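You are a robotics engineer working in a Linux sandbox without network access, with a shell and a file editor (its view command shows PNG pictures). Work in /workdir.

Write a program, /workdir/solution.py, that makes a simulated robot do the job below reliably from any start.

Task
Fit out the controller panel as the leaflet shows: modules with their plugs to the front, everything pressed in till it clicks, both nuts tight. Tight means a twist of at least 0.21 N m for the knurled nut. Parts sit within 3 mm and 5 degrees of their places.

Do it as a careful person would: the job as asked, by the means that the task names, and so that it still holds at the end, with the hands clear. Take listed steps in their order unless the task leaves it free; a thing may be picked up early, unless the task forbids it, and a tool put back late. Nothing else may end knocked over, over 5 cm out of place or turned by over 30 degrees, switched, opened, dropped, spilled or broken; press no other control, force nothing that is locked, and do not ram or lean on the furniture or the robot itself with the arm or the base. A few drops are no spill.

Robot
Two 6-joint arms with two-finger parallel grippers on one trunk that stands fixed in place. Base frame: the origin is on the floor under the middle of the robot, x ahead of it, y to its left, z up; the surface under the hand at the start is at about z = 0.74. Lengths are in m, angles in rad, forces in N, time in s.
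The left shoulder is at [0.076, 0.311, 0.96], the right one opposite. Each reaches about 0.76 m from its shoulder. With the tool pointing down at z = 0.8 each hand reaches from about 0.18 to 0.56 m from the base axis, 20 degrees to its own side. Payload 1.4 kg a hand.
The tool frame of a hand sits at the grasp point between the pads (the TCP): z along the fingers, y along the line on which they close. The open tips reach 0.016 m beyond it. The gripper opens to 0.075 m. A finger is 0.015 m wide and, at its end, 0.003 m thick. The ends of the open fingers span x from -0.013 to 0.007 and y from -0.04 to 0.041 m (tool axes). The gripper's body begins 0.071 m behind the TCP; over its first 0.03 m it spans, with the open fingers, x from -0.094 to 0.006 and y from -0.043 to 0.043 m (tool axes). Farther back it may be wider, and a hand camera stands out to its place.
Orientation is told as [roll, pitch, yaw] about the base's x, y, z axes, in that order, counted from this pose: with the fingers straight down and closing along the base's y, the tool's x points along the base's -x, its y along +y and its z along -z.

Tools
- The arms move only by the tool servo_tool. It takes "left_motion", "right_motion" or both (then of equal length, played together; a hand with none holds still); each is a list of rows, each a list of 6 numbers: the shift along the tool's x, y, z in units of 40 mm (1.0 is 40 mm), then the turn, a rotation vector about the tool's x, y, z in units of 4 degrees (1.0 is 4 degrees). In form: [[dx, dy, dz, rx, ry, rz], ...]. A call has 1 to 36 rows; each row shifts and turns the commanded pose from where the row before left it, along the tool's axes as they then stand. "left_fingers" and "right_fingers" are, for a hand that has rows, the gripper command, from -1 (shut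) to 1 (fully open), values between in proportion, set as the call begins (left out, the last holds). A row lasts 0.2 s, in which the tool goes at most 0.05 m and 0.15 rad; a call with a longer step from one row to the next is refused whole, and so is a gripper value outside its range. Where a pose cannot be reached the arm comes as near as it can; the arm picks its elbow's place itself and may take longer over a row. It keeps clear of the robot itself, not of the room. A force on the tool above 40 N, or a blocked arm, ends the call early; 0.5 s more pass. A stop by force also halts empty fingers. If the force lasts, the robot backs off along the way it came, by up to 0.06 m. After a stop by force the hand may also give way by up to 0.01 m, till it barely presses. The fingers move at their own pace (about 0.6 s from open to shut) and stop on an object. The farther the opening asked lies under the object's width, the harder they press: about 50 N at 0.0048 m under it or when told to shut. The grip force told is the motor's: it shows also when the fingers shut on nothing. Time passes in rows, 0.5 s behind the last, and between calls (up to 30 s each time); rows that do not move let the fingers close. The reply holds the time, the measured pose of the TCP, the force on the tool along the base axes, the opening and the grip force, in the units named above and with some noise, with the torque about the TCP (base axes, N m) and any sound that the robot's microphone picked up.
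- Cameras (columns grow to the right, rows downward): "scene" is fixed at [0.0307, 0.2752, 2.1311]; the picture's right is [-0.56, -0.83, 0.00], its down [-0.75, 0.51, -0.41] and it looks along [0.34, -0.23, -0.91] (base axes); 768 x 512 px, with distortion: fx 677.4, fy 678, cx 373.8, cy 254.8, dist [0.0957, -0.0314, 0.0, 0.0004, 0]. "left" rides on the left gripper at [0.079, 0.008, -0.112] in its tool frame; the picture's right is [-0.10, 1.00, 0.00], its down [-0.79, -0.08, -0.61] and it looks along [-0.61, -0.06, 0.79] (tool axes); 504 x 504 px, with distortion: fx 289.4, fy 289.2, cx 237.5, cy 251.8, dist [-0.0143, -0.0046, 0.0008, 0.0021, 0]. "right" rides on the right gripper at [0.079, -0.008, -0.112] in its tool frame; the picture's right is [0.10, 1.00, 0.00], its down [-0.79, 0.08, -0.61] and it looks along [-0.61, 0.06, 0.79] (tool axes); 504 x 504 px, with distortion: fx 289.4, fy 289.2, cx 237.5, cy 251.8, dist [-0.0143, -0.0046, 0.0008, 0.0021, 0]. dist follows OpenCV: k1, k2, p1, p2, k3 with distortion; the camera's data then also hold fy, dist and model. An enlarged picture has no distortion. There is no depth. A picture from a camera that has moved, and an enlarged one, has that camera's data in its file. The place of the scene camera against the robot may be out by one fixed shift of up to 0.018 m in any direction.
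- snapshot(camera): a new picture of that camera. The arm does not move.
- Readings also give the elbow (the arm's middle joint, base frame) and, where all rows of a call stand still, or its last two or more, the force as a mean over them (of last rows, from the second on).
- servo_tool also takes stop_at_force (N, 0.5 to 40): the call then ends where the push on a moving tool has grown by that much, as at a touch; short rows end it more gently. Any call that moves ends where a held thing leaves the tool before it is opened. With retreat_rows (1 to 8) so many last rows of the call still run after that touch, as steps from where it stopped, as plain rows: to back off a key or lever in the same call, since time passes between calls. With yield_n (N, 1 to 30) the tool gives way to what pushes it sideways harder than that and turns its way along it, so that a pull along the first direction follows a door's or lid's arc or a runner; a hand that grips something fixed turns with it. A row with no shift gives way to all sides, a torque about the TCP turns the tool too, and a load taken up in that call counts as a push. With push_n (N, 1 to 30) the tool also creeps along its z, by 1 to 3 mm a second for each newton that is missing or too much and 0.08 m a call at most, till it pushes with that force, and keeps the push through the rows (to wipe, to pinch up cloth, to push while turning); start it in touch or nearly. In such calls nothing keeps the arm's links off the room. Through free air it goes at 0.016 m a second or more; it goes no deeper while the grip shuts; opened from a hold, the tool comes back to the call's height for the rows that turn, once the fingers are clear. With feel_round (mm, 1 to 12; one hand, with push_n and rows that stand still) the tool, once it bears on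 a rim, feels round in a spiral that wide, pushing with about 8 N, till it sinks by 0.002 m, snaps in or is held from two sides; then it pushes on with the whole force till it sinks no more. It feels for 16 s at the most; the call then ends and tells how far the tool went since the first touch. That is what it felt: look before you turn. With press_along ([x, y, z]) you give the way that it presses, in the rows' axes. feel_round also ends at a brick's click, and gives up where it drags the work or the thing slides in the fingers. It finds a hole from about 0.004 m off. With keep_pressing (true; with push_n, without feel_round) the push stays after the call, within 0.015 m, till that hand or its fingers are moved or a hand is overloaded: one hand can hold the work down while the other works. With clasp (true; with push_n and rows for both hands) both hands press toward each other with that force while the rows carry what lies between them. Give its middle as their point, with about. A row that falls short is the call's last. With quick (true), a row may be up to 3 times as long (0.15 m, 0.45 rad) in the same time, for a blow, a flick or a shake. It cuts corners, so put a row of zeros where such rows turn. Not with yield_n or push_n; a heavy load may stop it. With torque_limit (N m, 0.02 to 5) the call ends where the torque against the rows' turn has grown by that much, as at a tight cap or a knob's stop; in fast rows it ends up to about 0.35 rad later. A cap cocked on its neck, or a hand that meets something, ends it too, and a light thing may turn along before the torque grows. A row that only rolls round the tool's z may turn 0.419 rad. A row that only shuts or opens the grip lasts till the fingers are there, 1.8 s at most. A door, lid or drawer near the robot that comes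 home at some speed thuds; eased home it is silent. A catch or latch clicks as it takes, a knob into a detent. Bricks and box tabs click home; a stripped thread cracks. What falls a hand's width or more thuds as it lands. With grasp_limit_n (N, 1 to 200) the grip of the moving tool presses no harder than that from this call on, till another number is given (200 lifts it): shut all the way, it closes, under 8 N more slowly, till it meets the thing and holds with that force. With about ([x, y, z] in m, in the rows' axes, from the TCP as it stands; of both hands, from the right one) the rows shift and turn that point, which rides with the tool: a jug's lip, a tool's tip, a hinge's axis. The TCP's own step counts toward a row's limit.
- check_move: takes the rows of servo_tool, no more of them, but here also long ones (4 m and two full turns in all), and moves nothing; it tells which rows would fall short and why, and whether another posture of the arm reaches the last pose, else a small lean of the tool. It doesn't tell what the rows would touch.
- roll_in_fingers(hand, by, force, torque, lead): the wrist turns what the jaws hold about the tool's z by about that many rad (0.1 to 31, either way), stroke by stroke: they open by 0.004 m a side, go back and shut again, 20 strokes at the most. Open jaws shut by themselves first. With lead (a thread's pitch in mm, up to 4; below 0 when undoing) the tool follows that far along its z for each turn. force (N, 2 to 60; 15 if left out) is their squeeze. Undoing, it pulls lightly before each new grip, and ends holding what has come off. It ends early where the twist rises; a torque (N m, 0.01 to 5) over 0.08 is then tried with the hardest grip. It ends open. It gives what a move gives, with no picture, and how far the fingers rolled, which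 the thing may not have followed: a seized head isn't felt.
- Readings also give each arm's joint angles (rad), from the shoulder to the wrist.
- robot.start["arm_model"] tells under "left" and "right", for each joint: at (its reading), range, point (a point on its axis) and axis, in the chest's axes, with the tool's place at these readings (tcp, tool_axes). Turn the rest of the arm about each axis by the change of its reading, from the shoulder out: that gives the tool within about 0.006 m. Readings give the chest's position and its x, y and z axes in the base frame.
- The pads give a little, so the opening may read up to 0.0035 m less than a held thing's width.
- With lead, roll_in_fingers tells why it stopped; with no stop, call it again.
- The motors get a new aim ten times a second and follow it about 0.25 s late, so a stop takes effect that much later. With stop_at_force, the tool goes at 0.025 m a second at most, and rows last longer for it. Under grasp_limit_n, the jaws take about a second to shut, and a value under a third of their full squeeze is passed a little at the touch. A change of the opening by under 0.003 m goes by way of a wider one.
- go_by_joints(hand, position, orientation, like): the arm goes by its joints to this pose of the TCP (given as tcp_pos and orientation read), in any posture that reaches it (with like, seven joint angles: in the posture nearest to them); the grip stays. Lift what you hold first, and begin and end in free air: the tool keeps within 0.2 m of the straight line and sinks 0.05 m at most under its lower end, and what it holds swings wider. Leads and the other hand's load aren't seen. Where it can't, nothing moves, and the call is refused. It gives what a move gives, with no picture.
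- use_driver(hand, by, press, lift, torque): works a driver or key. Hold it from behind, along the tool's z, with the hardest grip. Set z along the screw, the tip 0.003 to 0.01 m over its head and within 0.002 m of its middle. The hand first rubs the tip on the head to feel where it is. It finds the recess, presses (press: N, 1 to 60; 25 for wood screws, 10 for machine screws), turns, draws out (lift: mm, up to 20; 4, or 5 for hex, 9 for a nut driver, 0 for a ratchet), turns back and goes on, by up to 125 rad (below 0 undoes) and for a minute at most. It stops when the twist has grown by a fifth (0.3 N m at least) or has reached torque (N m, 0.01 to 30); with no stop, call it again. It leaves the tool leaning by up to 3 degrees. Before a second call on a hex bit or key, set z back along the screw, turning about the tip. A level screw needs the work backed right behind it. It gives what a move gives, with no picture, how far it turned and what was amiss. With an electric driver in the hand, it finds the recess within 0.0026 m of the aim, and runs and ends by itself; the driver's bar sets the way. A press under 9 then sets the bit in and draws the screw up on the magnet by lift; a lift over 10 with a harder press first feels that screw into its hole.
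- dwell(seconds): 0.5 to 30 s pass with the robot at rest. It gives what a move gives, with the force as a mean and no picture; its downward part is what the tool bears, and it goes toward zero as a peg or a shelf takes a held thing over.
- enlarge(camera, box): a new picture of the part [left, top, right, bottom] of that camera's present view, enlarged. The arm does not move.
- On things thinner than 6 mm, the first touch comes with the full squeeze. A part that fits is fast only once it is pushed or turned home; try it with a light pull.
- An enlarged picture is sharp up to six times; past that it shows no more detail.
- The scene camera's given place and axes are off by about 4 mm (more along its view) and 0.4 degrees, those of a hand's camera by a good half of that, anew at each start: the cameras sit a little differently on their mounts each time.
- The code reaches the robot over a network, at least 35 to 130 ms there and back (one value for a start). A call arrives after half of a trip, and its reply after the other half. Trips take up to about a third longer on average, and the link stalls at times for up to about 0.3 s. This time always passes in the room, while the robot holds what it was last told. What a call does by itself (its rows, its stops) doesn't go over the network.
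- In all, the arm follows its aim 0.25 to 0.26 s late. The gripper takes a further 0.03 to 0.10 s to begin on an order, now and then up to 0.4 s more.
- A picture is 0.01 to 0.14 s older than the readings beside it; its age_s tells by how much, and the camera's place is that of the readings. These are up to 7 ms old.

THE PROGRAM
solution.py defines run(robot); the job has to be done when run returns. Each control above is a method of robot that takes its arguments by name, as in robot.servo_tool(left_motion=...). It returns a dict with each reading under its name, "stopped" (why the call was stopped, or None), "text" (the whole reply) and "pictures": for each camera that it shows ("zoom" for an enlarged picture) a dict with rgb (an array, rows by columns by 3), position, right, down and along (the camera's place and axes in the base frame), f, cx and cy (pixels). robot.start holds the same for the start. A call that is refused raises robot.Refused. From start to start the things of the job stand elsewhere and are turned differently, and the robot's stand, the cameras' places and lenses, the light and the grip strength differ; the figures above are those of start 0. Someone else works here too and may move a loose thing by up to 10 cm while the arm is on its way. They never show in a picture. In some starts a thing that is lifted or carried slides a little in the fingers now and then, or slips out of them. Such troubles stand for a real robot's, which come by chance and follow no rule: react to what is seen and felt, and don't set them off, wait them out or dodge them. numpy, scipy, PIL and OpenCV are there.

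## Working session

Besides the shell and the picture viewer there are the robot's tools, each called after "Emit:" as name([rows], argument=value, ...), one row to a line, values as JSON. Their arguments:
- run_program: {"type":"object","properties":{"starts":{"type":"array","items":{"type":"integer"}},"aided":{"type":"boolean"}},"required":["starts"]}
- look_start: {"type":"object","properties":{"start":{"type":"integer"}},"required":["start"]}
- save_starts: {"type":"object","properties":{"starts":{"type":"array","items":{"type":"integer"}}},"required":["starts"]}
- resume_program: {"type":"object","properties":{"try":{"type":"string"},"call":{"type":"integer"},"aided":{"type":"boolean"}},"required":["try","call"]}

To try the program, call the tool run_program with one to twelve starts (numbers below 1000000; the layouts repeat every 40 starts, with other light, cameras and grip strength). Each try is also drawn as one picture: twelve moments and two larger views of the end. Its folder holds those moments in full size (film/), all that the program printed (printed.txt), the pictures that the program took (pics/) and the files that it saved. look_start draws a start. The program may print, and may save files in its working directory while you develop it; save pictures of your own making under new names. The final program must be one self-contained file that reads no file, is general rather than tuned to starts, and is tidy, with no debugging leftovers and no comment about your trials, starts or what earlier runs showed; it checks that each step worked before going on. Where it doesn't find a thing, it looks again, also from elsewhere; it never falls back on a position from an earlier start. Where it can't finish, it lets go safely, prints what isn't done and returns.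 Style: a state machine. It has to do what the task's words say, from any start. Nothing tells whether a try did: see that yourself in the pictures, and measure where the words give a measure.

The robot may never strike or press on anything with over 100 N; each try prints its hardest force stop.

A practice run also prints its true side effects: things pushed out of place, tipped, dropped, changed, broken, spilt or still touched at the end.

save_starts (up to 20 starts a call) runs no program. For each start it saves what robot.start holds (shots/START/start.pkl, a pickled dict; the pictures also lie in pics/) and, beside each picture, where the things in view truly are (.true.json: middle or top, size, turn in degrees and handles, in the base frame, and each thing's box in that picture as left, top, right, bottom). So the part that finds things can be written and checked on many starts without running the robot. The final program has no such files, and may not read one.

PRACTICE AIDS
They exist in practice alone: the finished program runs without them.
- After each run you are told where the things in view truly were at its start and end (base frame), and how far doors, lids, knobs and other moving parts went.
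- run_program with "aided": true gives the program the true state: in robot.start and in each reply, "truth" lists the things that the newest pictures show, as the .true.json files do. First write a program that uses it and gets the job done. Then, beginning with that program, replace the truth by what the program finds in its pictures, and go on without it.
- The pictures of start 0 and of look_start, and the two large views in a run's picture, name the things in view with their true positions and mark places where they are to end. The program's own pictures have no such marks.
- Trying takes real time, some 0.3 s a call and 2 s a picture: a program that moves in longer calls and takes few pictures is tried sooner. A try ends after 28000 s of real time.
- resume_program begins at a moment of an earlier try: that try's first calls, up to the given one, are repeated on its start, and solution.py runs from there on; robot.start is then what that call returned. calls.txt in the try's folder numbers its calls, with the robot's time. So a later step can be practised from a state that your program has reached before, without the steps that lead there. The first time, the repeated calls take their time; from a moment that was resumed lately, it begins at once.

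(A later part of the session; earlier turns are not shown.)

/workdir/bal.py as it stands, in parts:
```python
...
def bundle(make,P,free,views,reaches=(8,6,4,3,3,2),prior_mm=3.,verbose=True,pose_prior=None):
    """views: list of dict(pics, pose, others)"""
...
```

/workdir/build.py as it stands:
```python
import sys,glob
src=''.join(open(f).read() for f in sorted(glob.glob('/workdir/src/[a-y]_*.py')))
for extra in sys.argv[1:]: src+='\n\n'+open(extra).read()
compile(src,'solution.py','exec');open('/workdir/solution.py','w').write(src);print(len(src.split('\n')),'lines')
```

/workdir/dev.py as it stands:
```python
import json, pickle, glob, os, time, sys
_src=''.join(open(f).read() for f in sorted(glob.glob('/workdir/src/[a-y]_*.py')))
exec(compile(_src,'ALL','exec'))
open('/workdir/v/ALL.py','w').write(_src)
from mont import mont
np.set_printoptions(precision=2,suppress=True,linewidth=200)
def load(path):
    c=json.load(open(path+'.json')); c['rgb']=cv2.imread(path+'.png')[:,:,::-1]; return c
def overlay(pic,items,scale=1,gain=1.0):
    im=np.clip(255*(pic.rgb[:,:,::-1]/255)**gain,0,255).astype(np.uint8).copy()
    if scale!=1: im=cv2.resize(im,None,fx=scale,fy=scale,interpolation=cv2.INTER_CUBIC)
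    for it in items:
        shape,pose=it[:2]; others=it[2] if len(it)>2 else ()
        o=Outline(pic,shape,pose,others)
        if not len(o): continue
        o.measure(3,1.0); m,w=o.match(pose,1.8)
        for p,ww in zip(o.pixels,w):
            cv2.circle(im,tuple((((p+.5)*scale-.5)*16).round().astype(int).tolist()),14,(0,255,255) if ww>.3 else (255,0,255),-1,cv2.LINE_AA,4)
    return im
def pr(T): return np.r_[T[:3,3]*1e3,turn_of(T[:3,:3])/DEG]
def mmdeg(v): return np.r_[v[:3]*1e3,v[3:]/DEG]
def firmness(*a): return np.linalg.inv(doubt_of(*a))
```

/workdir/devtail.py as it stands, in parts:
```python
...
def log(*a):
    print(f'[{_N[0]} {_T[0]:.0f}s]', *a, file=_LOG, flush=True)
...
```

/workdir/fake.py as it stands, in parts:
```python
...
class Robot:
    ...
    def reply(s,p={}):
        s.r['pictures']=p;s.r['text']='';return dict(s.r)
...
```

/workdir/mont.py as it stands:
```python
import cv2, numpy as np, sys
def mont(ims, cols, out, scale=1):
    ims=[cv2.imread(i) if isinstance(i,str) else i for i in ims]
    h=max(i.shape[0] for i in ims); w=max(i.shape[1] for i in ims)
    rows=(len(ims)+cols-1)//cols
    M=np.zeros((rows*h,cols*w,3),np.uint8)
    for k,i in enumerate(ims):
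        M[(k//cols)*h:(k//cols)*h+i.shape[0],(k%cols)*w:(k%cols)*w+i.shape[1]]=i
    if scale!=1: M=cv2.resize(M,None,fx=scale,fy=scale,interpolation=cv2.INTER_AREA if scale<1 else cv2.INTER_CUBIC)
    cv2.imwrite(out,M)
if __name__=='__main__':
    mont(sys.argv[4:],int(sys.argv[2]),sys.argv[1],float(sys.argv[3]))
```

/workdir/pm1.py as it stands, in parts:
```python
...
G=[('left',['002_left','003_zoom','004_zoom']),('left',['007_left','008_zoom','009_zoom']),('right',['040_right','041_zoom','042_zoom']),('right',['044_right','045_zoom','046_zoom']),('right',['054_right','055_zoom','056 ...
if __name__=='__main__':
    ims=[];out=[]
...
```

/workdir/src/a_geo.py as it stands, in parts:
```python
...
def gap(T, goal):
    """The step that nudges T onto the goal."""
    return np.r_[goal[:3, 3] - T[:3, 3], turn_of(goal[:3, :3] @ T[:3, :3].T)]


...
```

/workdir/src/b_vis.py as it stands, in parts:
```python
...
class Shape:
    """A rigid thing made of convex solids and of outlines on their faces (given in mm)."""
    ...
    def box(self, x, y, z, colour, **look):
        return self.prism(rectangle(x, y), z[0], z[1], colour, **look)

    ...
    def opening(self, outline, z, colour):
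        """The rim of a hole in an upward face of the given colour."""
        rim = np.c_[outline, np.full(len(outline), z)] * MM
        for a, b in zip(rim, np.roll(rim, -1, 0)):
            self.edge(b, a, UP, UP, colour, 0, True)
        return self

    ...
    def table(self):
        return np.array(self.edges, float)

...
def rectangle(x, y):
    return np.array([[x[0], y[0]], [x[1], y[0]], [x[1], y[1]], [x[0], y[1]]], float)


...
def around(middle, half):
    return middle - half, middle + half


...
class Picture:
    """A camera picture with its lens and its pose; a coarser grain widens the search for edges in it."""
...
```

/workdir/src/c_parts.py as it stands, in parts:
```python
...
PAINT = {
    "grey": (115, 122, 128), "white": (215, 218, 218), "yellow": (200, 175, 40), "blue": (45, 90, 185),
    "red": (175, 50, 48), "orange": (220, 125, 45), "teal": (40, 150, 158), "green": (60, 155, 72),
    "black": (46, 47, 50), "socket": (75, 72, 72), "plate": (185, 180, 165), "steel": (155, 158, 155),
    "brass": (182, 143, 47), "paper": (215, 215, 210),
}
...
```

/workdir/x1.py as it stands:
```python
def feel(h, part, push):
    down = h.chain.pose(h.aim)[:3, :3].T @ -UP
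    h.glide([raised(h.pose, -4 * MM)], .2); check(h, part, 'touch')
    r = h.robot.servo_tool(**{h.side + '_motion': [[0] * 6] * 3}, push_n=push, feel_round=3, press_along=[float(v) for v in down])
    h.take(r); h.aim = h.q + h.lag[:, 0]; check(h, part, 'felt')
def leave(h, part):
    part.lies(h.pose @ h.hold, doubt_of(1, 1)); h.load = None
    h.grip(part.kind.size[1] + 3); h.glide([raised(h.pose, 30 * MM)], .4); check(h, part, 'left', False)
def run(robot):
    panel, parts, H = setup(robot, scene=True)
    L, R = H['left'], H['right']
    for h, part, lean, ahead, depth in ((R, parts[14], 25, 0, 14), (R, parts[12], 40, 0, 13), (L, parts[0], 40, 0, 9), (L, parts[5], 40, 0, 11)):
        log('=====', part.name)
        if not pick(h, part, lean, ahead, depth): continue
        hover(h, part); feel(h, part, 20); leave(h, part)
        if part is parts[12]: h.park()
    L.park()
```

```bash
cd /workdir; cut -c1-230 runs/008_start5/log.txt
```

```text
[11 8s]    fit#0 ? 0.95/113 d [-1.3 -0.8  0.7  0.3  0.  -0.2] prior [2.5 2.5 2.5 0.2 0.2 0.2] post [0.4 0.6 0.4 0.2 0.2 0.2] 0.1s
[13 9s]    fit#1 ? 0.94/127 d [ 0.3  0.   0.2 -0.  -0.2  0.1] prior [0.4 0.6 0.4 0.2 0.2 0.2] post [0.3 0.4 0.4 0.1 0.2 0.2] 0.1s
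[13 9s] left mount [ 0.9  0.8 -0.9 -0.2  0.1  0.1]
[16 14s]    fit#2 panel 0.91/492 d [ -4.  -13.8   7.5  -2.   -1.3  -2.8] prior [28.7 25.8 21.5  3.1  3.6  3.2] post [0.2 0.2 0.3 0.1 0.2 0.1] 0.3s
[19 18s]    fit#3 panel 0.93/700 d [ 2.5  2.1 -0.5  0.1 -0.2 -0. ] prior [3.5 3.5 2.3 0.6 0.5 0.4] post [0.1 0.  0.1 0.1 0.1 0. ] 0.1s
[19 18s] left errors [  5.    5.2   0.1  32.9  31.2  51.9   0.1   0.   -0.1  -0.4   0.1   0.1   0.   -0.6   0.3 -11.   -1.1   0.    8.1  -2.7   1.7] lag [[ 1.4 -0.5  0.4 -3.7 -1.7  0.9]
 [ 4.  12.5 14.   8.8  8.   7.4]]
[22 24s]    fit#4 ? 0.97/119 d [ 0.8 -1.1 -0.6 -0.  -0.   0.1] prior [2.5 2.5 2.5 0.2 0.2 0.2] post [0.3 0.6 0.4 0.2 0.2 0.2] 0.1s
[24 25s]    fit#5 ? 0.95/130 d [-0.2 -0.  -0.5  0.   0.1 -0.1] prior [0.4 0.7 0.5 0.2 0.2 0.2] post [0.3 0.4 0.4 0.1 0.1 0.2] 0.1s
[24 25s] right mount [-0.6  1.1  1.1  0.  -0.1  0. ]
[27 30s]    fit#6 panel 0.93/504 d [12.   9.9  9.4 -0.4 -3.9 -1.1] prior [28.4 26.2 22.5  3.2  3.6  3.2] post [0.2 0.2 0.3 0.1 0.2 0.1] 0.4s
[30 34s]    fit#7 panel 0.95/700 d [ 1.1  1.3  0.2  0.2 -0.2 -0.1] prior [3.4 3.5 2.4 0.6 0.5 0.4] post [0.1 0.  0.1 0.  0.1 0. ] 0.1s
[30 34s] right errors [-15.1   4.5   6.8  43.9 -41.7 -31.2  -0.3   0.    0.   -0.3  -0.1   0.2   0.   -1.   -1.3 -10.4  -0.4   0.   12.9  -6.1   1.1] lag [[ 0.2 -2.2 -5.5  2.1 -2.7 -3.5]
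 [ 5.5 12.6 15.3 12.3  7.8  6.5]]
[31 39s] ===== yellow fuse
[34 44s]    fit#8 yellow fuse 0.99/24 d [-1.4 -4.3 -0.9 -0.3  0.2  0.1] prior [5.9 5.2 3.9 0.7 0.9 3.1] post [1.5 0.4 1.5 0.6 0.6 1. ] 0.0s
[36 46s]    fit#9 yellow fuse 1.00/106 d [ 1.5 -2.4 -0.9 -0.  -0.2 -0.4] prior [3.4 4.4 1.7 0.7 0.6 1.4] post [0.4 0.1 0.3 0.2 0.3 0.2] 0.0s
[36 46s] above: miss [-2.4  2.2 -1.6  0.3  0.3  0.4]
[37 47s] at grip: miss [-0.7 -1.1 -1.2 -0.3  0.3 -0.4]
[39 50s] gripped 7.9 60.6
[40 51s] lifted 7.9 [-2.3  0.3 -2. ]
[41 51s]    fit#10 yellow fuse 0.99/66 d [-0.2 -1.1  1.   0.3 -0.2 -0.6] prior [2. 2. 2. 2. 2. 2.] post [0.4 0.1 0.3 0.3 0.4 0.5] 0.0s
[41 51s] hold vs plan [ 0.5  0.   2.2  0.6 -0.5 -0.2]
[44 56s]    fit#11 panel 0.92/700 d [-1.4  2.9  1.7  0.2  0.1  0.3] prior [3.3 3.3 2.3 0.6 0.6 0.7] post [0.1 0.1 0.1 0.1 0.1 0. ] 0.1s
[46 57s]    fit#12 panel 0.95/698 d [-0.5  0.5 -0.1  0.3 -0.1  0.2] prior [1.3 1.3 0.8 0.3 0.3 0.3] post [0.1 0.  0.1 0.  0.  0. ] 0.1s
[46 57s]    fit#13 yellow fuse 1.00/44 d [-0.2 -0.1  0.2 -0.2  0.2 -0.3] prior [1. 1. 1. 1. 1. 1.] post [0.5 0.2 0.4 0.4 0.5 0.6] 0.0s
[46 57s] hover14 part-goal read [-0.4 -0.4 23.7  0.3  0.1 -0. ] seen [-0.2 -0.9 23.9 -0.1  0.4 -0.4] F [ 0.3 -0.2  1.5] op 7.9
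[48 59s]    fit#14 panel 0.95/609 d [ 0.1  0.1 -0.1  0.   0.  -0. ] prior [0.7 0.7 0.6 0.1 0.1 0.1] post [0.1 0.  0.1 0.  0.  0. ] 0.1s
[48 59s]    fit#15 yellow fuse 1.00/47 d [-0.1  0.   0.  -0.1  0.   0. ] prior [1. 1. 1. 1. 1. 1.] post [0.5 0.2 0.4 0.4 0.5 0.6] 0.0s
[48 59s] hover4 part-goal read [-0.5 -0.6 13.1 -0.   0.3 -0.1] seen [-0.7 -0.7 13.3 -0.1  0.3 -0.1] F [-0.6  0.3  1.6] op 7.9
[50 60s]    fit#16 panel 0.93/598 d [-0.1 -0.1 -0.1  0.   0.   0. ] prior [0.5 0.6 0.5 0.1 0.1 0.1] post [0.1 0.  0.1 0.  0.  0. ] 0.1s
[50 60s]    fit#17 yellow fuse 1.00/48 d [ 0.  0. -0. -0. -0. -0.] prior [1. 1. 1. 1. 1. 1.] post [0.5 0.2 0.4 0.4 0.5 0.6] 0.0s
[50 60s] touch part-goal read [-0.9 -0.1 10.5  0.1  0.3  0. ] seen [-0.7  0.  10.6  0.   0.3  0. ] F [-1.  -1.1  1.2] op 7.9
[51 65s]    >> servo_tool stopped in row 3 (right hand): it sank and bears again, or is held from two sides; the commanded pose is now the measured one the right tool went since the first touch: [0.0001, 0.0001, -0.0062] | heard: 
[52 65s]    fit#18 panel 0.94/490 d [-0.4  0.5  0.2  0.1  0.   0.1] prior [0.3 0.4 0.2 0.1 0.1 0.1] post [0.1 0.  0.1 0.  0.  0. ] 0.1s
[52 65s]    fit#19 yellow fuse 1.00/50 d [ 0.1  0.1 -0.1 -0.2 -0.1 -0. ] prior [1. 1. 1. 1. 1. 1.] post [0.5 0.2 0.4 0.4 0.4 0.6] 0.0s
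[52 65s] felt part-goal read [-0.   0.5  0.6 -0.1  0.3 -0.1] seen [ 0.6  0.   0.4 -0.4  0.2 -0.2] F [ 0.1  0.8 -0.5] op 7.9
[55 68s]    fit#20 panel 0.96/566 d [ 0.8  0.1  1.2  0.1 -0.2 -0.1] prior [1.1 1.  1.3 0.2 0.2 0.2] post [0.1 0.  0.1 0.1 0.1 0. ] 0.1s
[55 68s]    fit#21 yellow fuse 1.00/82 d [-0.1 -0.  -0.1  0.4  0.1 -0.2] prior [1. 1. 1. 1. 1. 1.] post [0.5 0.1 0.4 0.3 0.4 0.2] 0.0s
[55 68s] left part-goal read None seen [ 0.5 -0.   0.3  0.   0.3 -0.4] F [-0.1  0.  -2. ] op 12.1
[55 68s] ===== teal relay
[58 72s]    fit#22 teal relay 0.78/51 d [-3.  -2.8 -0.7 -0.2  0.3  1. ] prior [4.9 4.  4.2 0.6 0.8 3. ] post [1.2 0.4 1.  0.5 0.5 1.5] 0.1s
[60 74s]    fit#23 teal relay 0.82/209 d [ 0.2 -0.1  0.1 -0.1  0.2 -0.6] prior [3.1 2.8 1.3 0.5 0.5 1.6] post [0.3 0.1 0.2 0.2 0.4 0.4] 0.0s
[60 74s] above: miss [ 0.5  1.3 -1.3  0.1  0.4  1. ]
[61 76s] at grip: miss [-0.3 -0.8 -0.9 -0.2  0.   0.5]
[63 78s] gripped 21.1 59.9
[64 80s] lifted 20.7 [ 0.   0.  -2.4]
[65 80s]    fit#24 teal relay 0.87/198 d [-0.1 -1.  -7.3  0.5  0.7  0.9] prior [2. 2. 2. 2. 2. 2.] post [0.3 0.1 0.2 0.2 0.6 0.6] 0.2s
[65 80s] hold vs plan [ 0.3 -0.3 -6.4  0.7  0.7  0.3]
[68 84s]    fit#25 panel 0.85/700 d [ 0.9  1.9  0.8  0.3 -0.  -0.1] prior [4.4 4.6 4.5 0.8 0.7 0.7] post [0.1 0.1 0.1 0.  0.1 0.1] 0.1s
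[70 86s]    fit#26 panel 0.98/700 d [-0.4  0.1  0.1 -0.1 -0.1  0.1] prior [0.8 0.9 0.7 0.2 0.2 0.2] post [0.1 0.  0.1 0.  0.  0. ] 0.1s
[70 86s]    fit#27 teal relay 0.81/127 d [-0.3  0.   0.3 -0.3  0.3  0.1] prior [1. 1. 1. 1. 1. 1.] post [0.5 0.1 0.3 0.3 0.8 0.7] 0.0s
[70 86s] hover14 part-goal read [ 1.2  0.3 21.2  0.2  0.1  0.2] seen [ 1.2 -0.1 21.5  0.   0.5  0.2] F [-3.5 -4.2 -0.5] op 20.7
[72 88s]    fit#28 panel 0.98/660 d [-0.   0.3  0.6  0.  -0.  -0.1] prior [0.7 0.8 0.8 0.2 0.2 0.2] post [0.1 0.  0.1 0.  0.  0. ] 0.1s
[72 88s]    fit#29 teal relay 0.83/142 d [ 0.1  0.  -0.1  0.   0.2 -0.1] prior [1. 1. 1. 1. 1. 1.] post [0.4 0.1 0.2 0.3 0.7 0.7] 0.0s
[72 88s] hover4 part-goal read [-0.5 -1.7  9.3 -0.1  0.3 -0. ] seen [-0.6 -1.9  8.5 -0.1  0.5 -0.1] F [1.  1.5 1.6] op 20.7
[74 89s]    fit#30 panel 0.98/661 d [ 0.  -0.2 -0.4 -0.   0.1 -0. ] prior [0.5 0.6 0.6 0.1 0.1 0.1] post [0.1 0.  0.1 0.  0.  0. ] 0.1s
[74 89s]    fit#31 teal relay 0.83/145 d [-0.2 -0.1  0.1  0.2 -0.1 -0.2] prior [1. 1. 1. 1. 1. 1.] post [0.4 0.1 0.2 0.2 0.7 0.7] 0.0s
[74 89s] touch part-goal read [ 0.5 -0.3  6.6  0.3  0.  -0.2] seen [ 0.3 -0.   7.2  0.5 -0.2 -0.4] F [0.5 0.4 2.2] op 20.7
[75 106s]    >> servo_tool None the right tool went since the first touch: [-0.0002, -0.0003, -0.0004]
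[76 106s]    fit#32 panel 0.98/612 d [-0.9  0.4 -2.8 -0.1  0.3  0.1] prior [1.1 1.3 0.7 0.1 0.1 0.2] post [0.1 0.  0.1 0.  0.  0. ] 0.1s
[76 106s]    fit#33 teal relay 0.83/150 d [-0.1 -0.1  0.  -0.   0.1 -0.2] prior [1. 1. 1. 1. 1. 1.] post [0.5 0.1 0.2 0.2 0.8 0.7] 0.0s
[76 106s] felt part-goal read [-0.5  0.4  3.6  0.4 -0.5  2. ] seen [ 0.2 -0.   6.4  0.5 -0.7  1.7] F [-5.1  0.7 10.8] op 20.7
[79 109s]    fit#34 panel 0.92/596 d [-0.7  0.1  1.3 -0.  -0.1 -0. ] prior [0.9 0.9 0.9 0.2 0.2 0.2] post [0.1 0.  0.1 0.  0.  0. ] 0.1s
[79 109s]    fit#35 teal relay 0.77/160 d [-1.5  0.2 -0.4  4.5 -0.8 -0.3] prior [1. 1. 1. 1. 1. 1.] post [0.5 0.2 0.2 0.2 0.8 0.7] 0.2s
[79 109s] left part-goal read None seen [-1.2  0.1  6.   5.  -1.6  1.4] F [ 1.4  1.6 -0.2] op 24.6
[80 115s] ===== grey module
[83 120s]    fit#36 grey module 0.97/87 d [-0.2 -2.1 -0.5  0.  -0.1 -0.5] prior [5.7 5.4 4.2 0.8 0.9 3.1] post [0.4 0.4 0.4 0.3 0.4 0.4] 0.0s
[85 121s]    fit#37 grey module 0.95/213 d [ 0.1 -0.   0.5 -0.  -0.1  0.2] prior [3.1 3.1 1.1 0.5 0.5 1. ] post [0.1 0.1 0.1 0.1 0.1 0.2] 0.0s
[85 121s] above: miss [-3.3  1.7 -5.8  0.1  1.2  0. ]
[86 123s] at grip: miss [ 0.1  0.8 -1.1  0.1  0.3  0.2]
[88 125s] gripped 27.099999999999998 60.0
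[89 127s] lifted 27.099999999999998 [-0.5  0.4 -3. ]
[90 127s]    fit#38 grey module 0.98/199 d [ 0.3  0.8  0.7 -0.   0.1 -0. ] prior [2. 2. 2. 2. 2. 2.] post [0.2 0.1 0.1 0.1 0.1 0.3] 0.0s
[90 127s] hold vs plan [ 0.2  0.1  1.7 -0.1 -0.2 -0.2]
[93 131s]    fit#39 panel 0.94/406 d [ 0.2  2.8  0.8  0.1 -0.1  0.2] prior [3.8 4.  3.7 0.6 0.6 0.7] post [0.1 0.1 0.1 0.1 0.1 0.1] 0.0s
[95 132s]    fit#40 panel 0.99/421 d [ 0.6  2.7 -0.3  0.   0.   0. ] prior [1.6 3.4 0.8 0.2 0.2 0.4] post [0.1 0.  0.1 0.1 0.1 0.1] 0.1s
[95 132s]    fit#41 grey module 0.94/145 d [-0.1 -0.  -0.   0.1  0.1  0.2] prior [1. 1. 1. 1. 1. 1.] post [0.2 0.1 0.1 0.1 0.2 0.4] 0.0s
[95 132s] hover14 part-goal read [-0.   0.3 22.7 -0.2  0.4 -0.2] seen [-0.8 -2.3 22.9 -0.2  0.4  0. ] F [-4.8  1.5 -0.6] op 27.099999999999998
[97 134s]    fit#42 panel 1.00/383 d [ 0.   0.2  0.1 -0.1  0.   0. ] prior [0.7 0.7 0.7 0.2 0.2 0.2] post [0.1 0.  0.1 0.1 0.1 0.1] 0.1s
[97 134s]    fit#43 grey module 0.95/158 d [ 0.1  0.  -0.  -0.   0.  -0. ] prior [1. 1. 1. 1. 1. 1.] post [0.2 0.1 0.1 0.1 0.2 0.3] 0.0s
[97 134s] hover4 part-goal read [-0.8  3.2 11.8  0.1  0.4  0.1] seen [-0.8  3.  11.6  0.2  0.4  0.1] F [-3.1  0.6  0.8] op 27.099999999999998
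[99 135s]    fit#44 panel 1.00/365 d [-0.4  0.2 -0.7 -0.   0.1  0. ] prior [0.6 0.6 0.6 0.1 0.1 0.1] post [0.1 0.  0.1 0.1 0.1 0.1] 0.1s
[99 135s]    fit#45 grey module 0.97/155 d [-0.  0.  0. -0. -0.  0.] prior [1. 1. 1. 1. 1. 1.] post [0.2 0.1 0.1 0.1 0.2 0.3] 0.0s
[99 135s] touch part-goal read [ 1.3  2.2  9.1 -0.  -0.2  0.1] seen [ 1.7  2.   9.8 -0.  -0.3  0.1] F [-7.8  2.   1.5] op 27.099999999999998
[100 153s]    >> servo_tool None the left tool went since the first touch: [-0.0006, 0.0, -0.0006]
[101 153s]    fit#46 panel 1.00/366 d [ 0.7  1.8 -0.9  0.2  0.   0.2] prior [0.5 1.1 0.9 0.2 0.2 0.2] post [0.1 0.  0.1 0.1 0.1 0.1] 0.0s
[101 153s]    fit#47 grey module 0.97/146 d [ 0.1 -0.  -0.   0.   0.3  0. ] prior [1. 1. 1. 1. 1. 1.] post [0.2 0.1 0.1 0.1 0.2 0.3] 0.0s
[101 153s] felt part-goal read [ 2.4  1.6  7.8 -1.2 -0.1 -1.9] seen [ 1.5 -0.2  8.6 -1.4  0.2 -2.1] F [-2.6 -3.2 10.7] op 27.099999999999998
[104 157s]    fit#48 panel 0.98/374 d [ 0.7 -2.5  2.2 -0.3 -0.3 -0.3] prior [1.1 1.  1.  0.2 0.2 0.2] post [0.1 0.  0.1 0.1 0.1 0.1] 0.0s
[104 157s]    fit#49 grey module 0.97/159 d [-0.8  0.1 -0.5 -8.7  0.4  2.2] prior [1. 1. 1. 1. 1. 1.] post [0.2 0.2 0.1 0.1 0.2 0.2] 0.2s
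[104 157s] left part-goal read None seen [  0.7  -0.    8.  -10.1   0.4   0.1] F [-6.5  1.7 -1.2] op 39.4
[104 157s] ===== grey plug
[107 162s]    fit#50 grey plug 0.98/26 d [-1.2 -1.5  0.3 -0.  -0.1 -0.6] prior [4.6 4.  3.3 0.6 0.7 3. ] post [1.8 0.4 0.9 0.5 0.5 1.4] 0.0s
[109 163s]    fit#51 grey plug 1.00/135 d [ 0.3 -0.8 -0.1  0.2 -0.6  0.5] prior [3.1 2.8 1.2 0.5 0.5 1.5] post [0.4 0.1 0.2 0.2 0.2 0.2] 0.0s
[109 163s] above: miss [ 7.5  6.8 -1.5  1.3 -1.2  0.6]
[110 165s] at grip: miss [ 9.7  4.7  0.8  1.1 -2.8  0.4]
[112 168s] gripped 16.7 60.0
[113 169s] lifted 16.7 [ 1.7  0.5 -3. ]
[114 169s]    fit#52 grey plug 0.99/132 d [-2.1  5.2 -0.  -1.3 -0.4  0.7] prior [2. 2. 2. 2. 2. 2.] post [0.3 0.1 0.1 0.3 0.2 0.5] 0.2s
[114 169s] hold vs plan [-11.7   0.5  -0.6  -2.3   2.4   0.5]
[117 174s]    fit#53 panel 0.88/261 d [-1.8  1.9 -1.7  0.7  0.3  0.5] prior [3.6 3.7 3.7 0.6 0.7 0.7] post [0.3 0.2 0.1 0.1 0.2 0.1] 0.0s
[119 175s]    fit#54 panel 0.70/72 d [ 0.3 -1.3  0.5 -0.2 -0.1 -0. ] prior [0.8 0.9 0.8 0.2 0.3 0.2] post [0.5 0.3 0.3 0.1 0.2 0.2] 0.2s
[119 175s]    fit#55 grey module 0.38/137 d [ 0.1 -0.  -0.4  0.  -0.1 -0. ] prior [0.5 0.3 0.4 0.2 0.3 0.3] post [0.4 0.2 0.3 0.2 0.2 0.2] 0.2s
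[119 175s]    fit#56 grey plug 1.00/80 d [ 0.2 -0.1 -0.   0.2 -0.3 -0.1] prior [1. 1. 1. 1. 1. 1.] post [0.4 0.2 0.1 0.4 0.4 0.6] 0.0s
[119 175s] hover14 part-goal read [ 2.2 -0.7 17.3 -0.3 -0.7  0.1] seen [ 2.2  0.5 16.6 -0.  -0.9  0. ] F [-1.5 -0.5  0.5] op 16.7
[121 177s]    fit#57 panel 0.65/42 d [-0.3 -0.2 -0.3 -0.   0.1 -0. ] prior [0.7 0.6 0.7 0.2 0.2 0.2] post [0.5 0.2 0.4 0.1 0.2 0.2] 0.2s
[121 177s]    fit#58 grey module 0.39/128 d [-0.1 -0.1  0.3  0.1  0.1  0. ] prior [0.5 0.3 0.4 0.2 0.3 0.3] post [0.5 0.2 0.3 0.2 0.2 0.2] 0.1s
[121 177s]    fit#59 grey plug 1.00/82 d [ 0.1 -0.1  0.   0.1 -0.1 -0.1] prior [1. 1. 1. 1. 1. 1.] post [0.4 0.2 0.1 0.4 0.4 0.6] 0.0s
[121 177s] hover4 part-goal read [ 2.9 -0.1 13.3 -0.  -0.7  0.1] seen [ 3.3  0.1 13.6  0.1 -0.8  0.1] F [-5.6  2.4 -0.3] op 16.7
[123 178s]    fit#60 panel 0.69/39 d [-0.1 -0.3 -0.1 -0.   0.  -0. ] prior [0.7 0.6 0.7 0.2 0.2 0.2] post [0.6 0.2 0.4 0.1 0.2 0.2] 0.1s
[123 178s]    fit#61 grey module 0.40/128 d [ 0.1 -0.1 -0.2  0.2 -0.1  0.4] prior [0.6 0.3 0.5 0.2 0.3 0.3] post [0.5 0.2 0.3 0.2 0.2 0.2] 0.2s
[123 178s]    fit#62 grey plug 0.99/85 d [-0.   0.  -0.   0.   0.1 -0. ] prior [1. 1. 1. 1. 1. 1.] post [0.4 0.2 0.1 0.4 0.4 0.6] 0.0s
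[123 178s] touch part-goal read [ 5.9 -1.4  9.9 -0.2 -1.3 -0.1] seen [ 5.9 -1.1 10.  -0.1 -1.2 -0.1] F [0.3 0.4 2. ] op 16.7
[124 196s]    >> servo_tool None the left tool went since the first touch: [-0.0021, -0.0054, -0.0032]
[125 196s]    fit#63 panel 0.42/95 d [ 0.2 -0.4  1.1 -0.1 -0.1  0. ] prior [0.9 0.5 0.7 0.2 0.2 0.2] post [0.8 0.2 0.3 0.1 0.2 0.2] 0.2s
[125 196s]    fit#64 grey module 0.57/109 d [ 0.4 -0.9  0.1  0.2 -0.2  0. ] prior [0.9 0.4 0.7 0.2 0.3 0.3] post [0.7 0.2 0.2 0.2 0.3 0.2] 0.1s
[125 196s]    fit#65 grey plug 0.00/0 d [0. 0. 0. 0. 0. 0.] prior [1. 1. 1. 1. 1. 1.] post None 0.0s
[125 196s] felt part-goal read [ 14.6 -10.6 -26.8  -6.3 -10.3  -1.8] seen [ 14.3  -9.6 -26.9  -6.6 -10.1  -1.8] F [ 0.3 -3.3  5.3] op 16.7
[128 199s]    fit#66 panel 0.53/111 d [ 0.6  2.9 -0.6  0.1 -0.1  0.4] prior [1.1 1.  1.1 0.2 0.3 0.2] post [0.5 0.3 0.3 0.1 0.2 0.2] 0.3s
[128 199s]    fit#67 grey module 0.41/143 d [-0.6 -0.2 -0.8  0.1  0.  -0. ] prior [1.2 1.1 1.2 0.2 0.3 0.3] post [0.8 0.2 0.2 0.2 0.3 0.2] 0.2s
[128 199s]    fit#68 grey plug 0.00/0 d [0. 0. 0. 0. 0. 0.] prior [1.5 1.4 1.5 1.  1.  1. ] post None 0.0s
[128 199s] left part-goal read None seen [ 14.3  -9.6 -26.9  -6.6 -10.1  -1.8] F [ 0.5 -1.1  0.7] op 20.7
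```

```bash
cd /workdir; grep -v 'fit#' runs/008_start0/log.txt | cut -c1-260; grep 'fit#.*relay' runs/008_start0/log.txt | cut -c1-100; python - <<'E'
import pickle
R=pickle.load(open('runs/008_start5/rec.pkl','rb'))
r=R['rec'][50][2];print([l for l in r['text'].split('\n') if not l.startswith(('left','chest'))]);print([k for k in r if not k.startswith('left')])
E
cat > ov.py <<'E'
"""ov.py RUN look1 look2 ... : overlays of logged fits; 'c12' shows the picture of call 12"""
from dev import *
def rec(run): return pickle.load(open(f'/workdir/runs/{run}/rec.pkl','rb'))
def shot(run,call):
    f=glob.glob(f'/workdir/runs/{run}/pics/{call:03d}_*.png')[0];return load(f[:-4])
def mk(solids,edges=()):
    s=Shape();s.solids=list(solids);s.edges=list(edges);return s
def look(run,R,i):
    L=R['looks'][i]
    return [Picture(shot(run,c),T,g) for c,T,g in L['pics']],mk(*L['shape']),[(mk(s),T,k) for s,T,k in L['others']],L
if __name__=='__main__':
    ims=[];cols=4;scale=.75
    for a in sys.argv[1:]:
        if '_' in a: run=a;R=rec(run)
        elif a[0]=='s': scale=float(a[1:])
        elif a[0]=='n': cols=int(a[1:])
        elif a[0]=='c':
            im=(255*(shot(run,int(a[1:]))['rgb'][:,:,::-1]/255)**.75).astype(np.uint8).copy();cv2.putText(im,a,(5,20),0,.7,(255,255,255),2);ims.append(im)
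        else:
            pics,S,O,L=look(run,R,int(a))
            for p in pics:
                im=overlay(p,[(S,L['pose'],O)],gain=.75);cv2.putText(im,f"{a} {L['name']} {L['score']:.2f}",(5,20),0,.7,(255,255,255),2);ims.append(im)
    mont(ims,min(cols,len(ims)),'/workdir/v/a.png',scale)
E
python ov.py 008_start5 c41 c48 c60 c65 c74 c79 c90 c99 c104 c114 c119 c109 s.8
```

```text
[19 10s] left mount [ 5.7 -3.1 -3.9  0.1 -0.  -0.1]
[25 19s] left errors [  3.8  -4.   -2.7 -81.4  57.9  93.7   0.1  -0.    0.   -0.2   0.2  -0.1   0.    1.5  -0.3 -14.2   1.8   0.  -20.4  -4.8  -0. ] lag [[ 0.1  0.4 -1.5 -6.9  1.2  2.3]
 [ 5.5 10.9 12.7 11.8  7.5  5.7]]
[30 26s] right mount [ 0.6 -0.7  2.6  0.   0.1  0.2]
[36 35s] right errors [ -4.8   1.2   6.3   9.2  -2.5 -12.4  -0.1   0.    0.1  -0.4  -0.   -0.    0.   -0.7  -1.8  -9.9  -1.    0.    3.6  -2.8   1. ] lag [[-3.3 -2.  -6.5 -3.3  1.  -3. ]
 [ 4.6 14.7 21.7 15.9  6.9  6.8]]
[37 40s] ===== yellow fuse
[42 47s] above: miss [ 0.7  1.9  1.3  0.4 -0.3  0.1]
[43 48s] at grip: miss [ 1.1  0.8  2.   0.2 -0.3  0.1]
[45 51s] gripped 7.9 49.9
[46 53s] lifted 7.9 [ 0.   0.5 -1.9]
[47 53s] hold vs plan [-0.4  0.2 -2.  -0.9  0.4 -0.4]
[52 58s] hover14 part-goal read [ 2.4  2.5 27.8  0.1 -0.1  0.1] seen [ 2.7  2.2 27.4  0.1  0.4 -0.2] F [-3.3 -1.3  0.5] op 7.9
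[54 60s] hover4 part-goal read [ 3.   1.8 19.3  0.2 -0.2 -0.2] seen [ 2.9  0.9 19.3  0.2 -0.3 -0.2] F [3.3 2.6 0. ] op 7.9
[56 61s] touch part-goal read [ 1.3 -0.3 11.8  0.   0.  -0.2] seen [ 1.4 -0.1 12.7  0.1 -0.1 -0.3] F [-3.5 -1.6  0.1] op 7.9
[57 68s]    >> servo_tool stopped in row 3 (right hand): it sank and bears again, or is held from two sides; the commanded pose is now the measured one the right tool went since the first touch: [-0.0005, 0.0001, -0.0102] | heard: snap | stopped in row 3 (righ
[58 68s] felt part-goal read [ 0.5 -0.1  0.4 -0.2  0.6 -0.1] seen [ 0.6  0.   0.2  0.1  0.4 -0.1] F [ 1.4  1.3 -0.6] op 7.9
[61 71s] left part-goal read None seen [ 0.4  0.   0.2  0.1  0.4 -0.2] F [-0.1  0.2 -1.9] op 11.9
[61 71s] ===== teal relay
[64 75s] not seen teal relay
[64 75s] ===== grey module
[69 82s] above: miss [-2.3  0.3 -2.5 -0.1  0.1  0.1]
[70 83s] at grip: miss [-1.1  0.2 -1.3  0.3  0.3 -0.1]
[72 86s] gripped 27.4 50.0
[73 87s] lifted 27.4 [-1.   0.1 -2.8]
[74 87s] hold vs plan [ 1.2  0.3  1.4 -1.2  0.2 -0.5]
[79 93s] hover14 part-goal read [-2.4  1.4 21.3  0.2  0.4 -0. ] seen [-4.7 -1.9 21.1  0.5  0.5  0. ] F [ 0.6 -0.6 -0.7] op 27.4
[81 95s] hover4 part-goal read [-1.  -1.6 12.8 -0.   0.1 -0. ] seen [-0.5 -1.3 13.2 -0.   0.   0.2] F [-0.7  0.1 -0.2] op 27.4
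[83 96s] touch part-goal read [ 0.1 -1.  11.8 -0.2  0.1  0.1] seen [-0.1 -1.1 12.  -0.1  0.   0.1] F [-1.6  0.4  1.3] op 27.4
[84 114s]    >> servo_tool None the left tool went since the first touch: [-0.0005, 0.0006, -0.0007]
[85 114s] felt part-goal read [ 1.7  0.7  7.5 -0.4  0.3 -1.8] seen [ 1.1 -0.1  8.1 -0.3  0.3 -1.9] F [-10.2  -0.4  10.2] op 27.4
[88 118s] left part-goal read None seen [ 1.1 -0.1  8.1 -0.3  0.3 -1.9] F [ 0.3 -1.5 -0.9] op 28.799999999999997
[88 118s] ===== grey plug
[93 124s] above: miss [13.3 10.1 -5.2  0.2 -1.9  0.4]
[94 126s] at grip: miss [11.1  1.4  1.6  0.4 -3.2  0. ]
[96 128s] gripped 16.9 50.4
[97 130s] lifted 16.9 [-2.3 -0.1 -3.1]
[98 130s] hold vs plan [-11.6  -0.2  -3.5   0.5   4.5   0.2]
[103 136s] hover14 part-goal read [ 0.1  2.  15.1 -0.1  0.3 -0.1] seen [ 0.1  1.9 15.1  0.   0.  -0.1] F [-4.7  0.6 -0.7] op 16.9
[105 138s] hover4 part-goal read [1.2 2.1 5.6 0.1 0.1 0.1] seen [ 2.3  2.2  5.8  0.   0.1 -0.1] F [-2.7  2.1  0.5] op 16.9
[107 139s] touch part-goal read [ 5.   1.   2.  -0.2 -0.5 -0.1] seen [ 4.6  1.4  2.1 -0.3 -0.4  0. ] F [-3.1  1.2  1.4] op 16.9
[108 153s]    >> servo_tool None the left tool went since the first touch: [0.0011, -0.0126, -0.027]
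[109 153s] felt part-goal read [ 17.9 -13.7 -53.9  -3.7  -4.8  -1.2] seen [ 17.2 -18.6 -53.2  -4.   -5.1  -1.4] F [ 0.6 -2.1  3.9] op 16.9
[112 157s] left part-goal read None seen [ 17.2 -18.6 -53.2  -4.   -5.1  -1.4] F [-0.9 -0.4 -1.4] op 20.9
[64 75s]    fit#22 teal relay 0.14/52 d [-2.5 -2.8 -2.5 -0.2  0.3  0.4] prior [4.8 3.9 3.9 0.6 0.7 3
['t: 64.8', 'right_tcp_pos: [0.5246, -0.0292, 0.7911]', 'right_orientation: [0.006, -0.497, -0.024]', 'right_wrist_force: [0.1, 0.8, -0.5]', 'right_mean force: [-2.78, -1.47, 8.66]', 'right_wrist_torque: [-0.05, -0.01, 0.01]', 'right_opening: 0.0079', 'right_finger_force: 60.2', 'right_joint angles: [0.569, 0.956, 0.0, 1.206, 0.553, 1.838, 0.534]', 'right_elbow: [0.2589, -0.173, 1.112]', "right joints allow a turn about the tool's z of: [1.396, -2.618]", 'the right tool went since the first touch: [0.0001, 0.0001, -0.0062]', 'heard: snap', 'stopped in row 3 (right hand): it sank and bears again, or is held from two sides; the commanded pose is now the measured one']
['stopped', 'text', 't', 'right_tcp_pos', 'right_orientation', 'right_wrist_force', 'right_mean force', 'right_wrist_torque', 'right_opening', 'right_finger_force', 'right_joint angles', 'right_elbow', "right joints allow a turn about the tool's z of", 'the right tool went since the first touch', 'chest position', 'chest axes', 'heard', 'stopped in row 3 (right hand)', 'truth', 'pictures']Traceback (most recent call last):
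  File "/workdir/ov.py", line 18, in <module>
    im=(255*(shot(run,int(a[1:]))['rgb'][:,:,::-1]/255)**.75).astype(np.uint8).copy();cv2.putText(im,a,(5,20),0,.7,(255,255,255),2);ims.append(im)
             ~~~~^^^^^^^^^^^^^^^^
  File "/workdir/ov.py", line 5, in shot
    f=glob.glob(f'/workdir/runs/{run}/pics/{call:03d}_*.png')[0];return load(f[:-4])
      ~~~~~~~~~~~~~~~~~~~~~~~~~~~~~~~~~~~~~~~~~~~~~~~~~~~~~~~^^^
IndexError: list index out of range
```

```bash
cd /workdir; head -4 runs/008_start5/calls.txt; ls runs/008_start5/pics | grep png | head -8 | tr '\n' ' '; python - <<'E'
s=open('ov.py').read()
s=s.replace('''    f=glob.glob(f'/workdir/runs/{run}/pics/{call:03d}_*.png')[0];return load(f[:-4])''','''    if run not in _M:
        calls=[i+1 for i,(n,k,r) in enumerate(rec(run)['rec']) if r.get('pictures')]
        files=sorted((f for f in glob.glob(f'/workdir/runs/{run}/pics/*.png') if '/000_' not in f),key=lambda f:int(os.path.basename(f).split('_')[0]))
        _M[run]=dict(zip(calls[::-1],files[::-1]))
    return load(_M[run][call][:-4])''').replace('def shot(','_M={}\ndef shot(')
open('ov.py','w').write(s)
E
python ov.py 008_start5 c41 c48 c60 c65 c74 c79 c90 c99 c104 c114 c119 008_start0 22 s.9
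```

```text
1 2.8 s servo_tool
2 6.0 s servo_tool
3 6.1 s snapshot
4 6.2 s enlarge
000_left.png 000_right.png 000_scene.png 004_scene.png 005_zoom.png 006_zoom.png 007_zoom.png 008_zoom.png 
```

View /workdir/v/a.png

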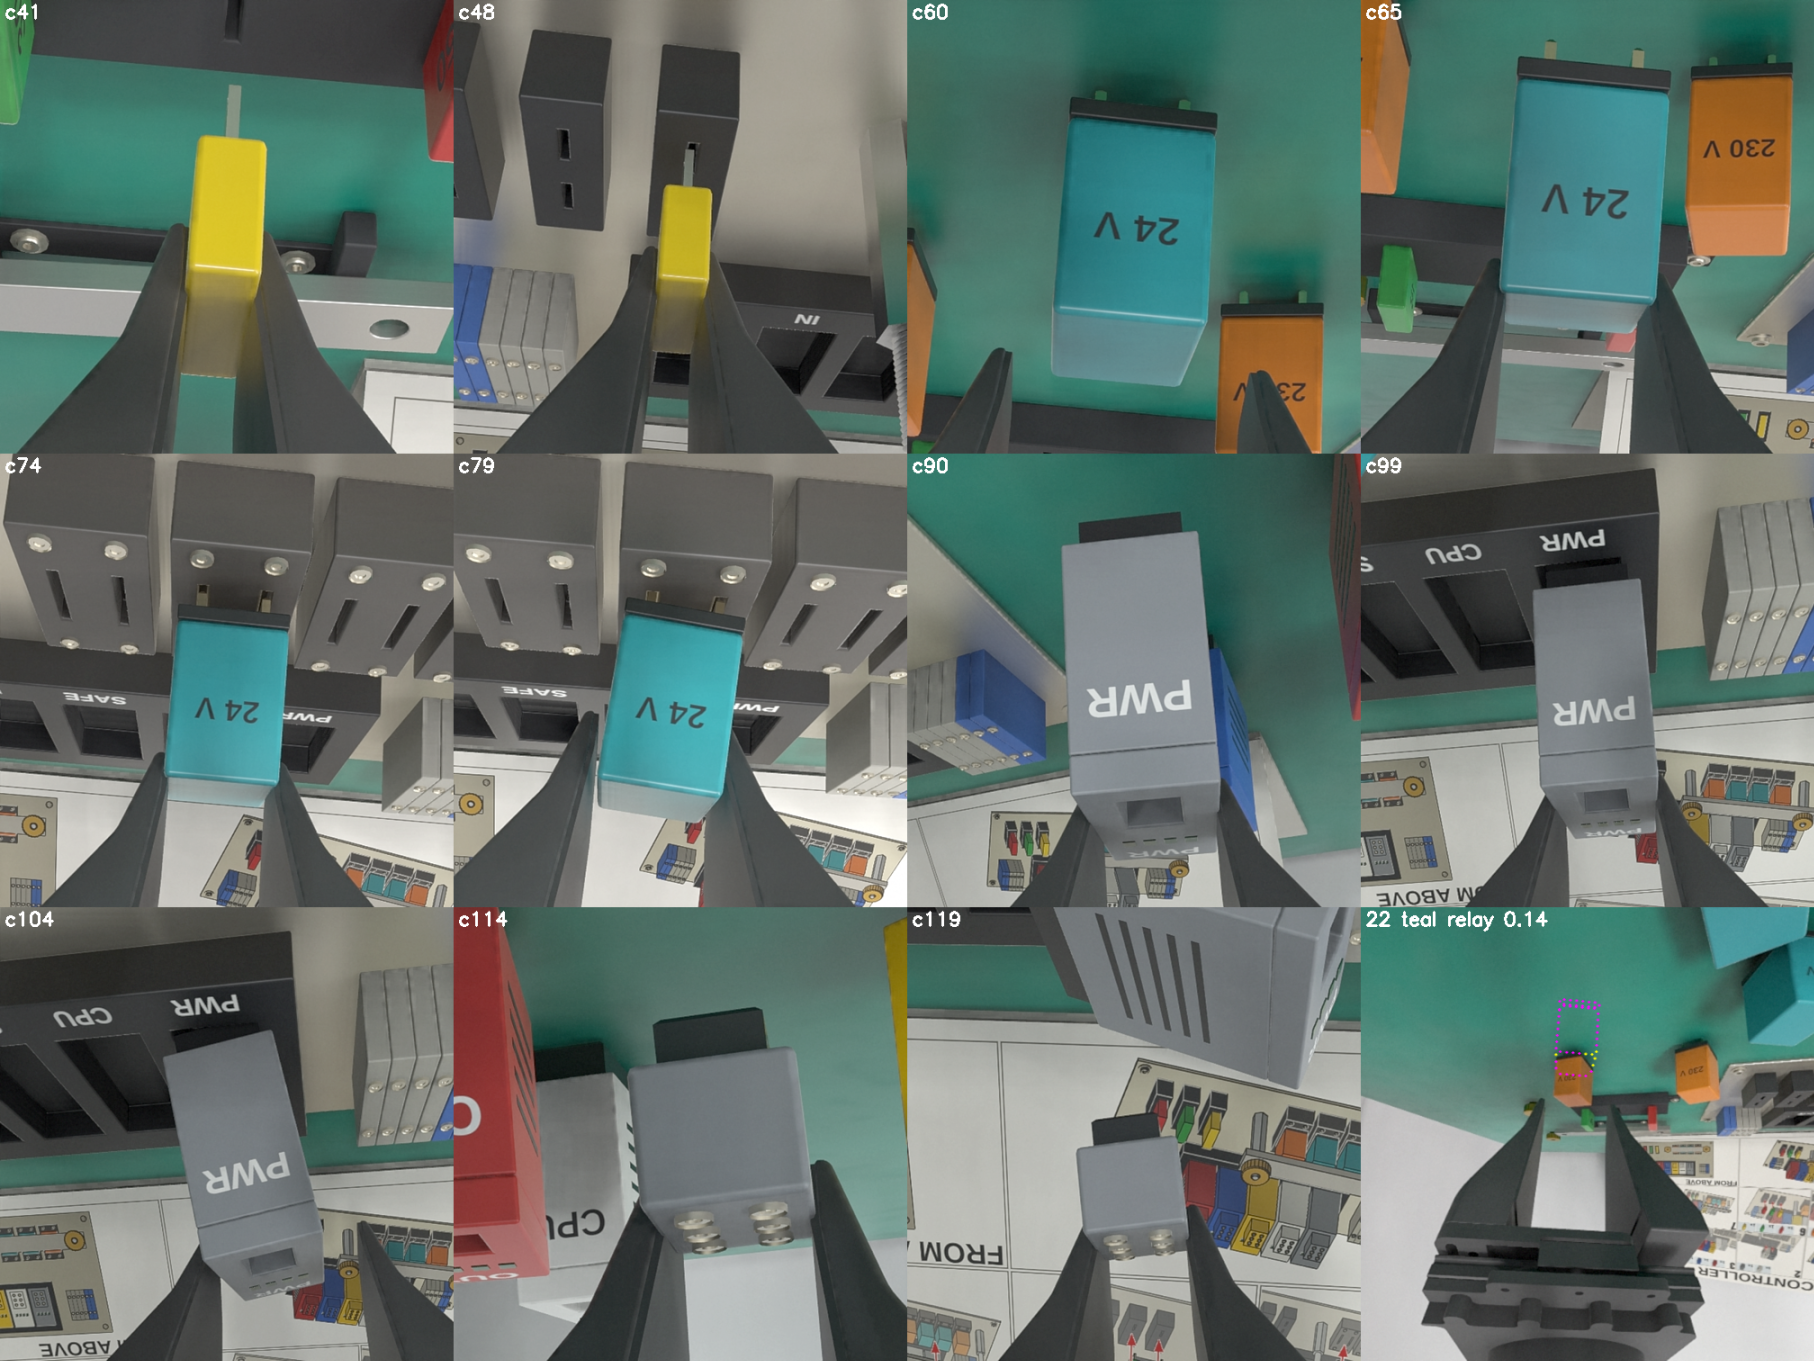

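```bash
cd /workdir
cat > pm3.py <<'E'
from ov import *
from bal import bundle
def views(run,idx):
    R=rec(run);out=[]
    for i in idx:
        pics,S,O,L=look(run,R,i);out.append(dict(pics=pics,pose=L['pose'],others=O,guess=L['pose'],prior=firmness(4,2),c=S.table[0,12:15]))
    return out
def named(run,n,zoom=True,smin=.7): return [i for i,L in enumerate(rec(run)['looks']) if n in L['name'] and L['score']>smin and (L['pics'][0][2]>1 or not zoom)]
BR=(130,140,105);BK=PAINT['black']
def relay(P):
    g=type('o',(),P);s=Shape().box(around(0,g.hx),around(0,g.hy),(g.b1,39.5),PAINT['teal'],radius=g.r).box(around(0,14),around(0,11),(g.b0,g.b1),BK)
    for k in (-1,1): s.box(around(0,g.lx),around(k*g.ly,g.lt),(g.l0,g.b0),BR)
    return s
def fuse(P):
    g=type('o',(),P);s=Shape().box(around(0,14.5),around(0,4.5),(g.b0,32),PAINT['yellow'],radius=g.r)
    for k in (-1,1): s.box(sorted((k*4,k*g.lx)),around(0,g.lt),(g.l0,g.b0),(130,150,135))
    return s
def module(P):
    g=type('o',(),P);s=Shape().box(around(0,28),around(0,14),(g.b0,64),PAINT['grey'],radius=g.r).box(around(0,g.fx),around(0,g.fy),(g.l0,g.b0),BK)
    return s.opening(rectangle(around(g.sx,g.shx),around(0,g.shy)),64,PAINT['grey'])
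def plug(P):
    g=type('o',(),P);return Shape().box(around(0,12),around(0,9),(g.b0,22),PAINT['grey'],radius=g.r).box(around(0,g.fx),around(0,g.fy),(g.l0,g.b0),BK)
ims=[]
for n,mk_,P,fix in (('relay',relay,dict(hx=13.6,hy=10.7,b1=10.5,b0=7.5,r=1.,lx=8.5,ly=6.5,lt=.8,l0=0),()),('fuse',fuse,dict(b0=11,r=.9,lx=11.8,lt=.6,l0=0),('l0',)),('module',module,dict(b0=10,r=.2,fx=22.9,fy=11,l0=0,sx=-12,shx=9.25,shy=6.3),('l0',)),('plug',plug,dict(b0=7,r=.6,fx=9,fy=6,l0=0),('l0',))):
    V=sum((views(r,named(r,n)) for r in ('008_start5','008_start0')),[])
    for v in V:
        for p in v['pics']: p.grain=1
    P=bundle(mk_,P,[k for k in P if k not in fix],V,reaches=(10,8,6,4,3,2,2),verbose=False)
    for v in V[:2]: ims.append(overlay(v['pics'][0],[(mk_(P),v['pose'],v['others'])],gain=.7))
    print(n,len(V),np.array([mmdeg(gap(v['guess'],v['pose'])) for v in V]).mean(0))
mont(ims,4,'v/a.png',.9)
E
python pm3.py
```

```text
hx=13.45(0.18) hy=11.02(0.04) b1=8.38(0.16) b0=5.96(0.16) r=1.90(0.25) lx=7.32(0.76) ly=6.63(0.06) lt=0.83(0.03) l0=-0.50(0.48)
relay 7 [ 1.16  0.06  0.75 -0.04  1.07 -0.09]
b0=11.01(0.22) r=0.99(0.43) lx=11.86(0.17) lt=0.81(0.02)
fuse 14 [-0.46  0.03  0.35  0.14  0.03  0.07]
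b0=9.83(0.06) r=0.89(0.18) fx=21.93(0.10) fy=11.08(0.04) sx=-13.72(0.15) shx=8.55(0.07) shy=6.25(0.04)
module 13 [-0.9  -0.    0.4  -0.02  0.22  0.01]
b0=5.93(0.07) r=1.59(0.18) fx=7.98(0.07) fy=5.96(0.02)
plug 10 [ 1.87 -0.19 -0.12 -0.02  0.41  0.03]
```

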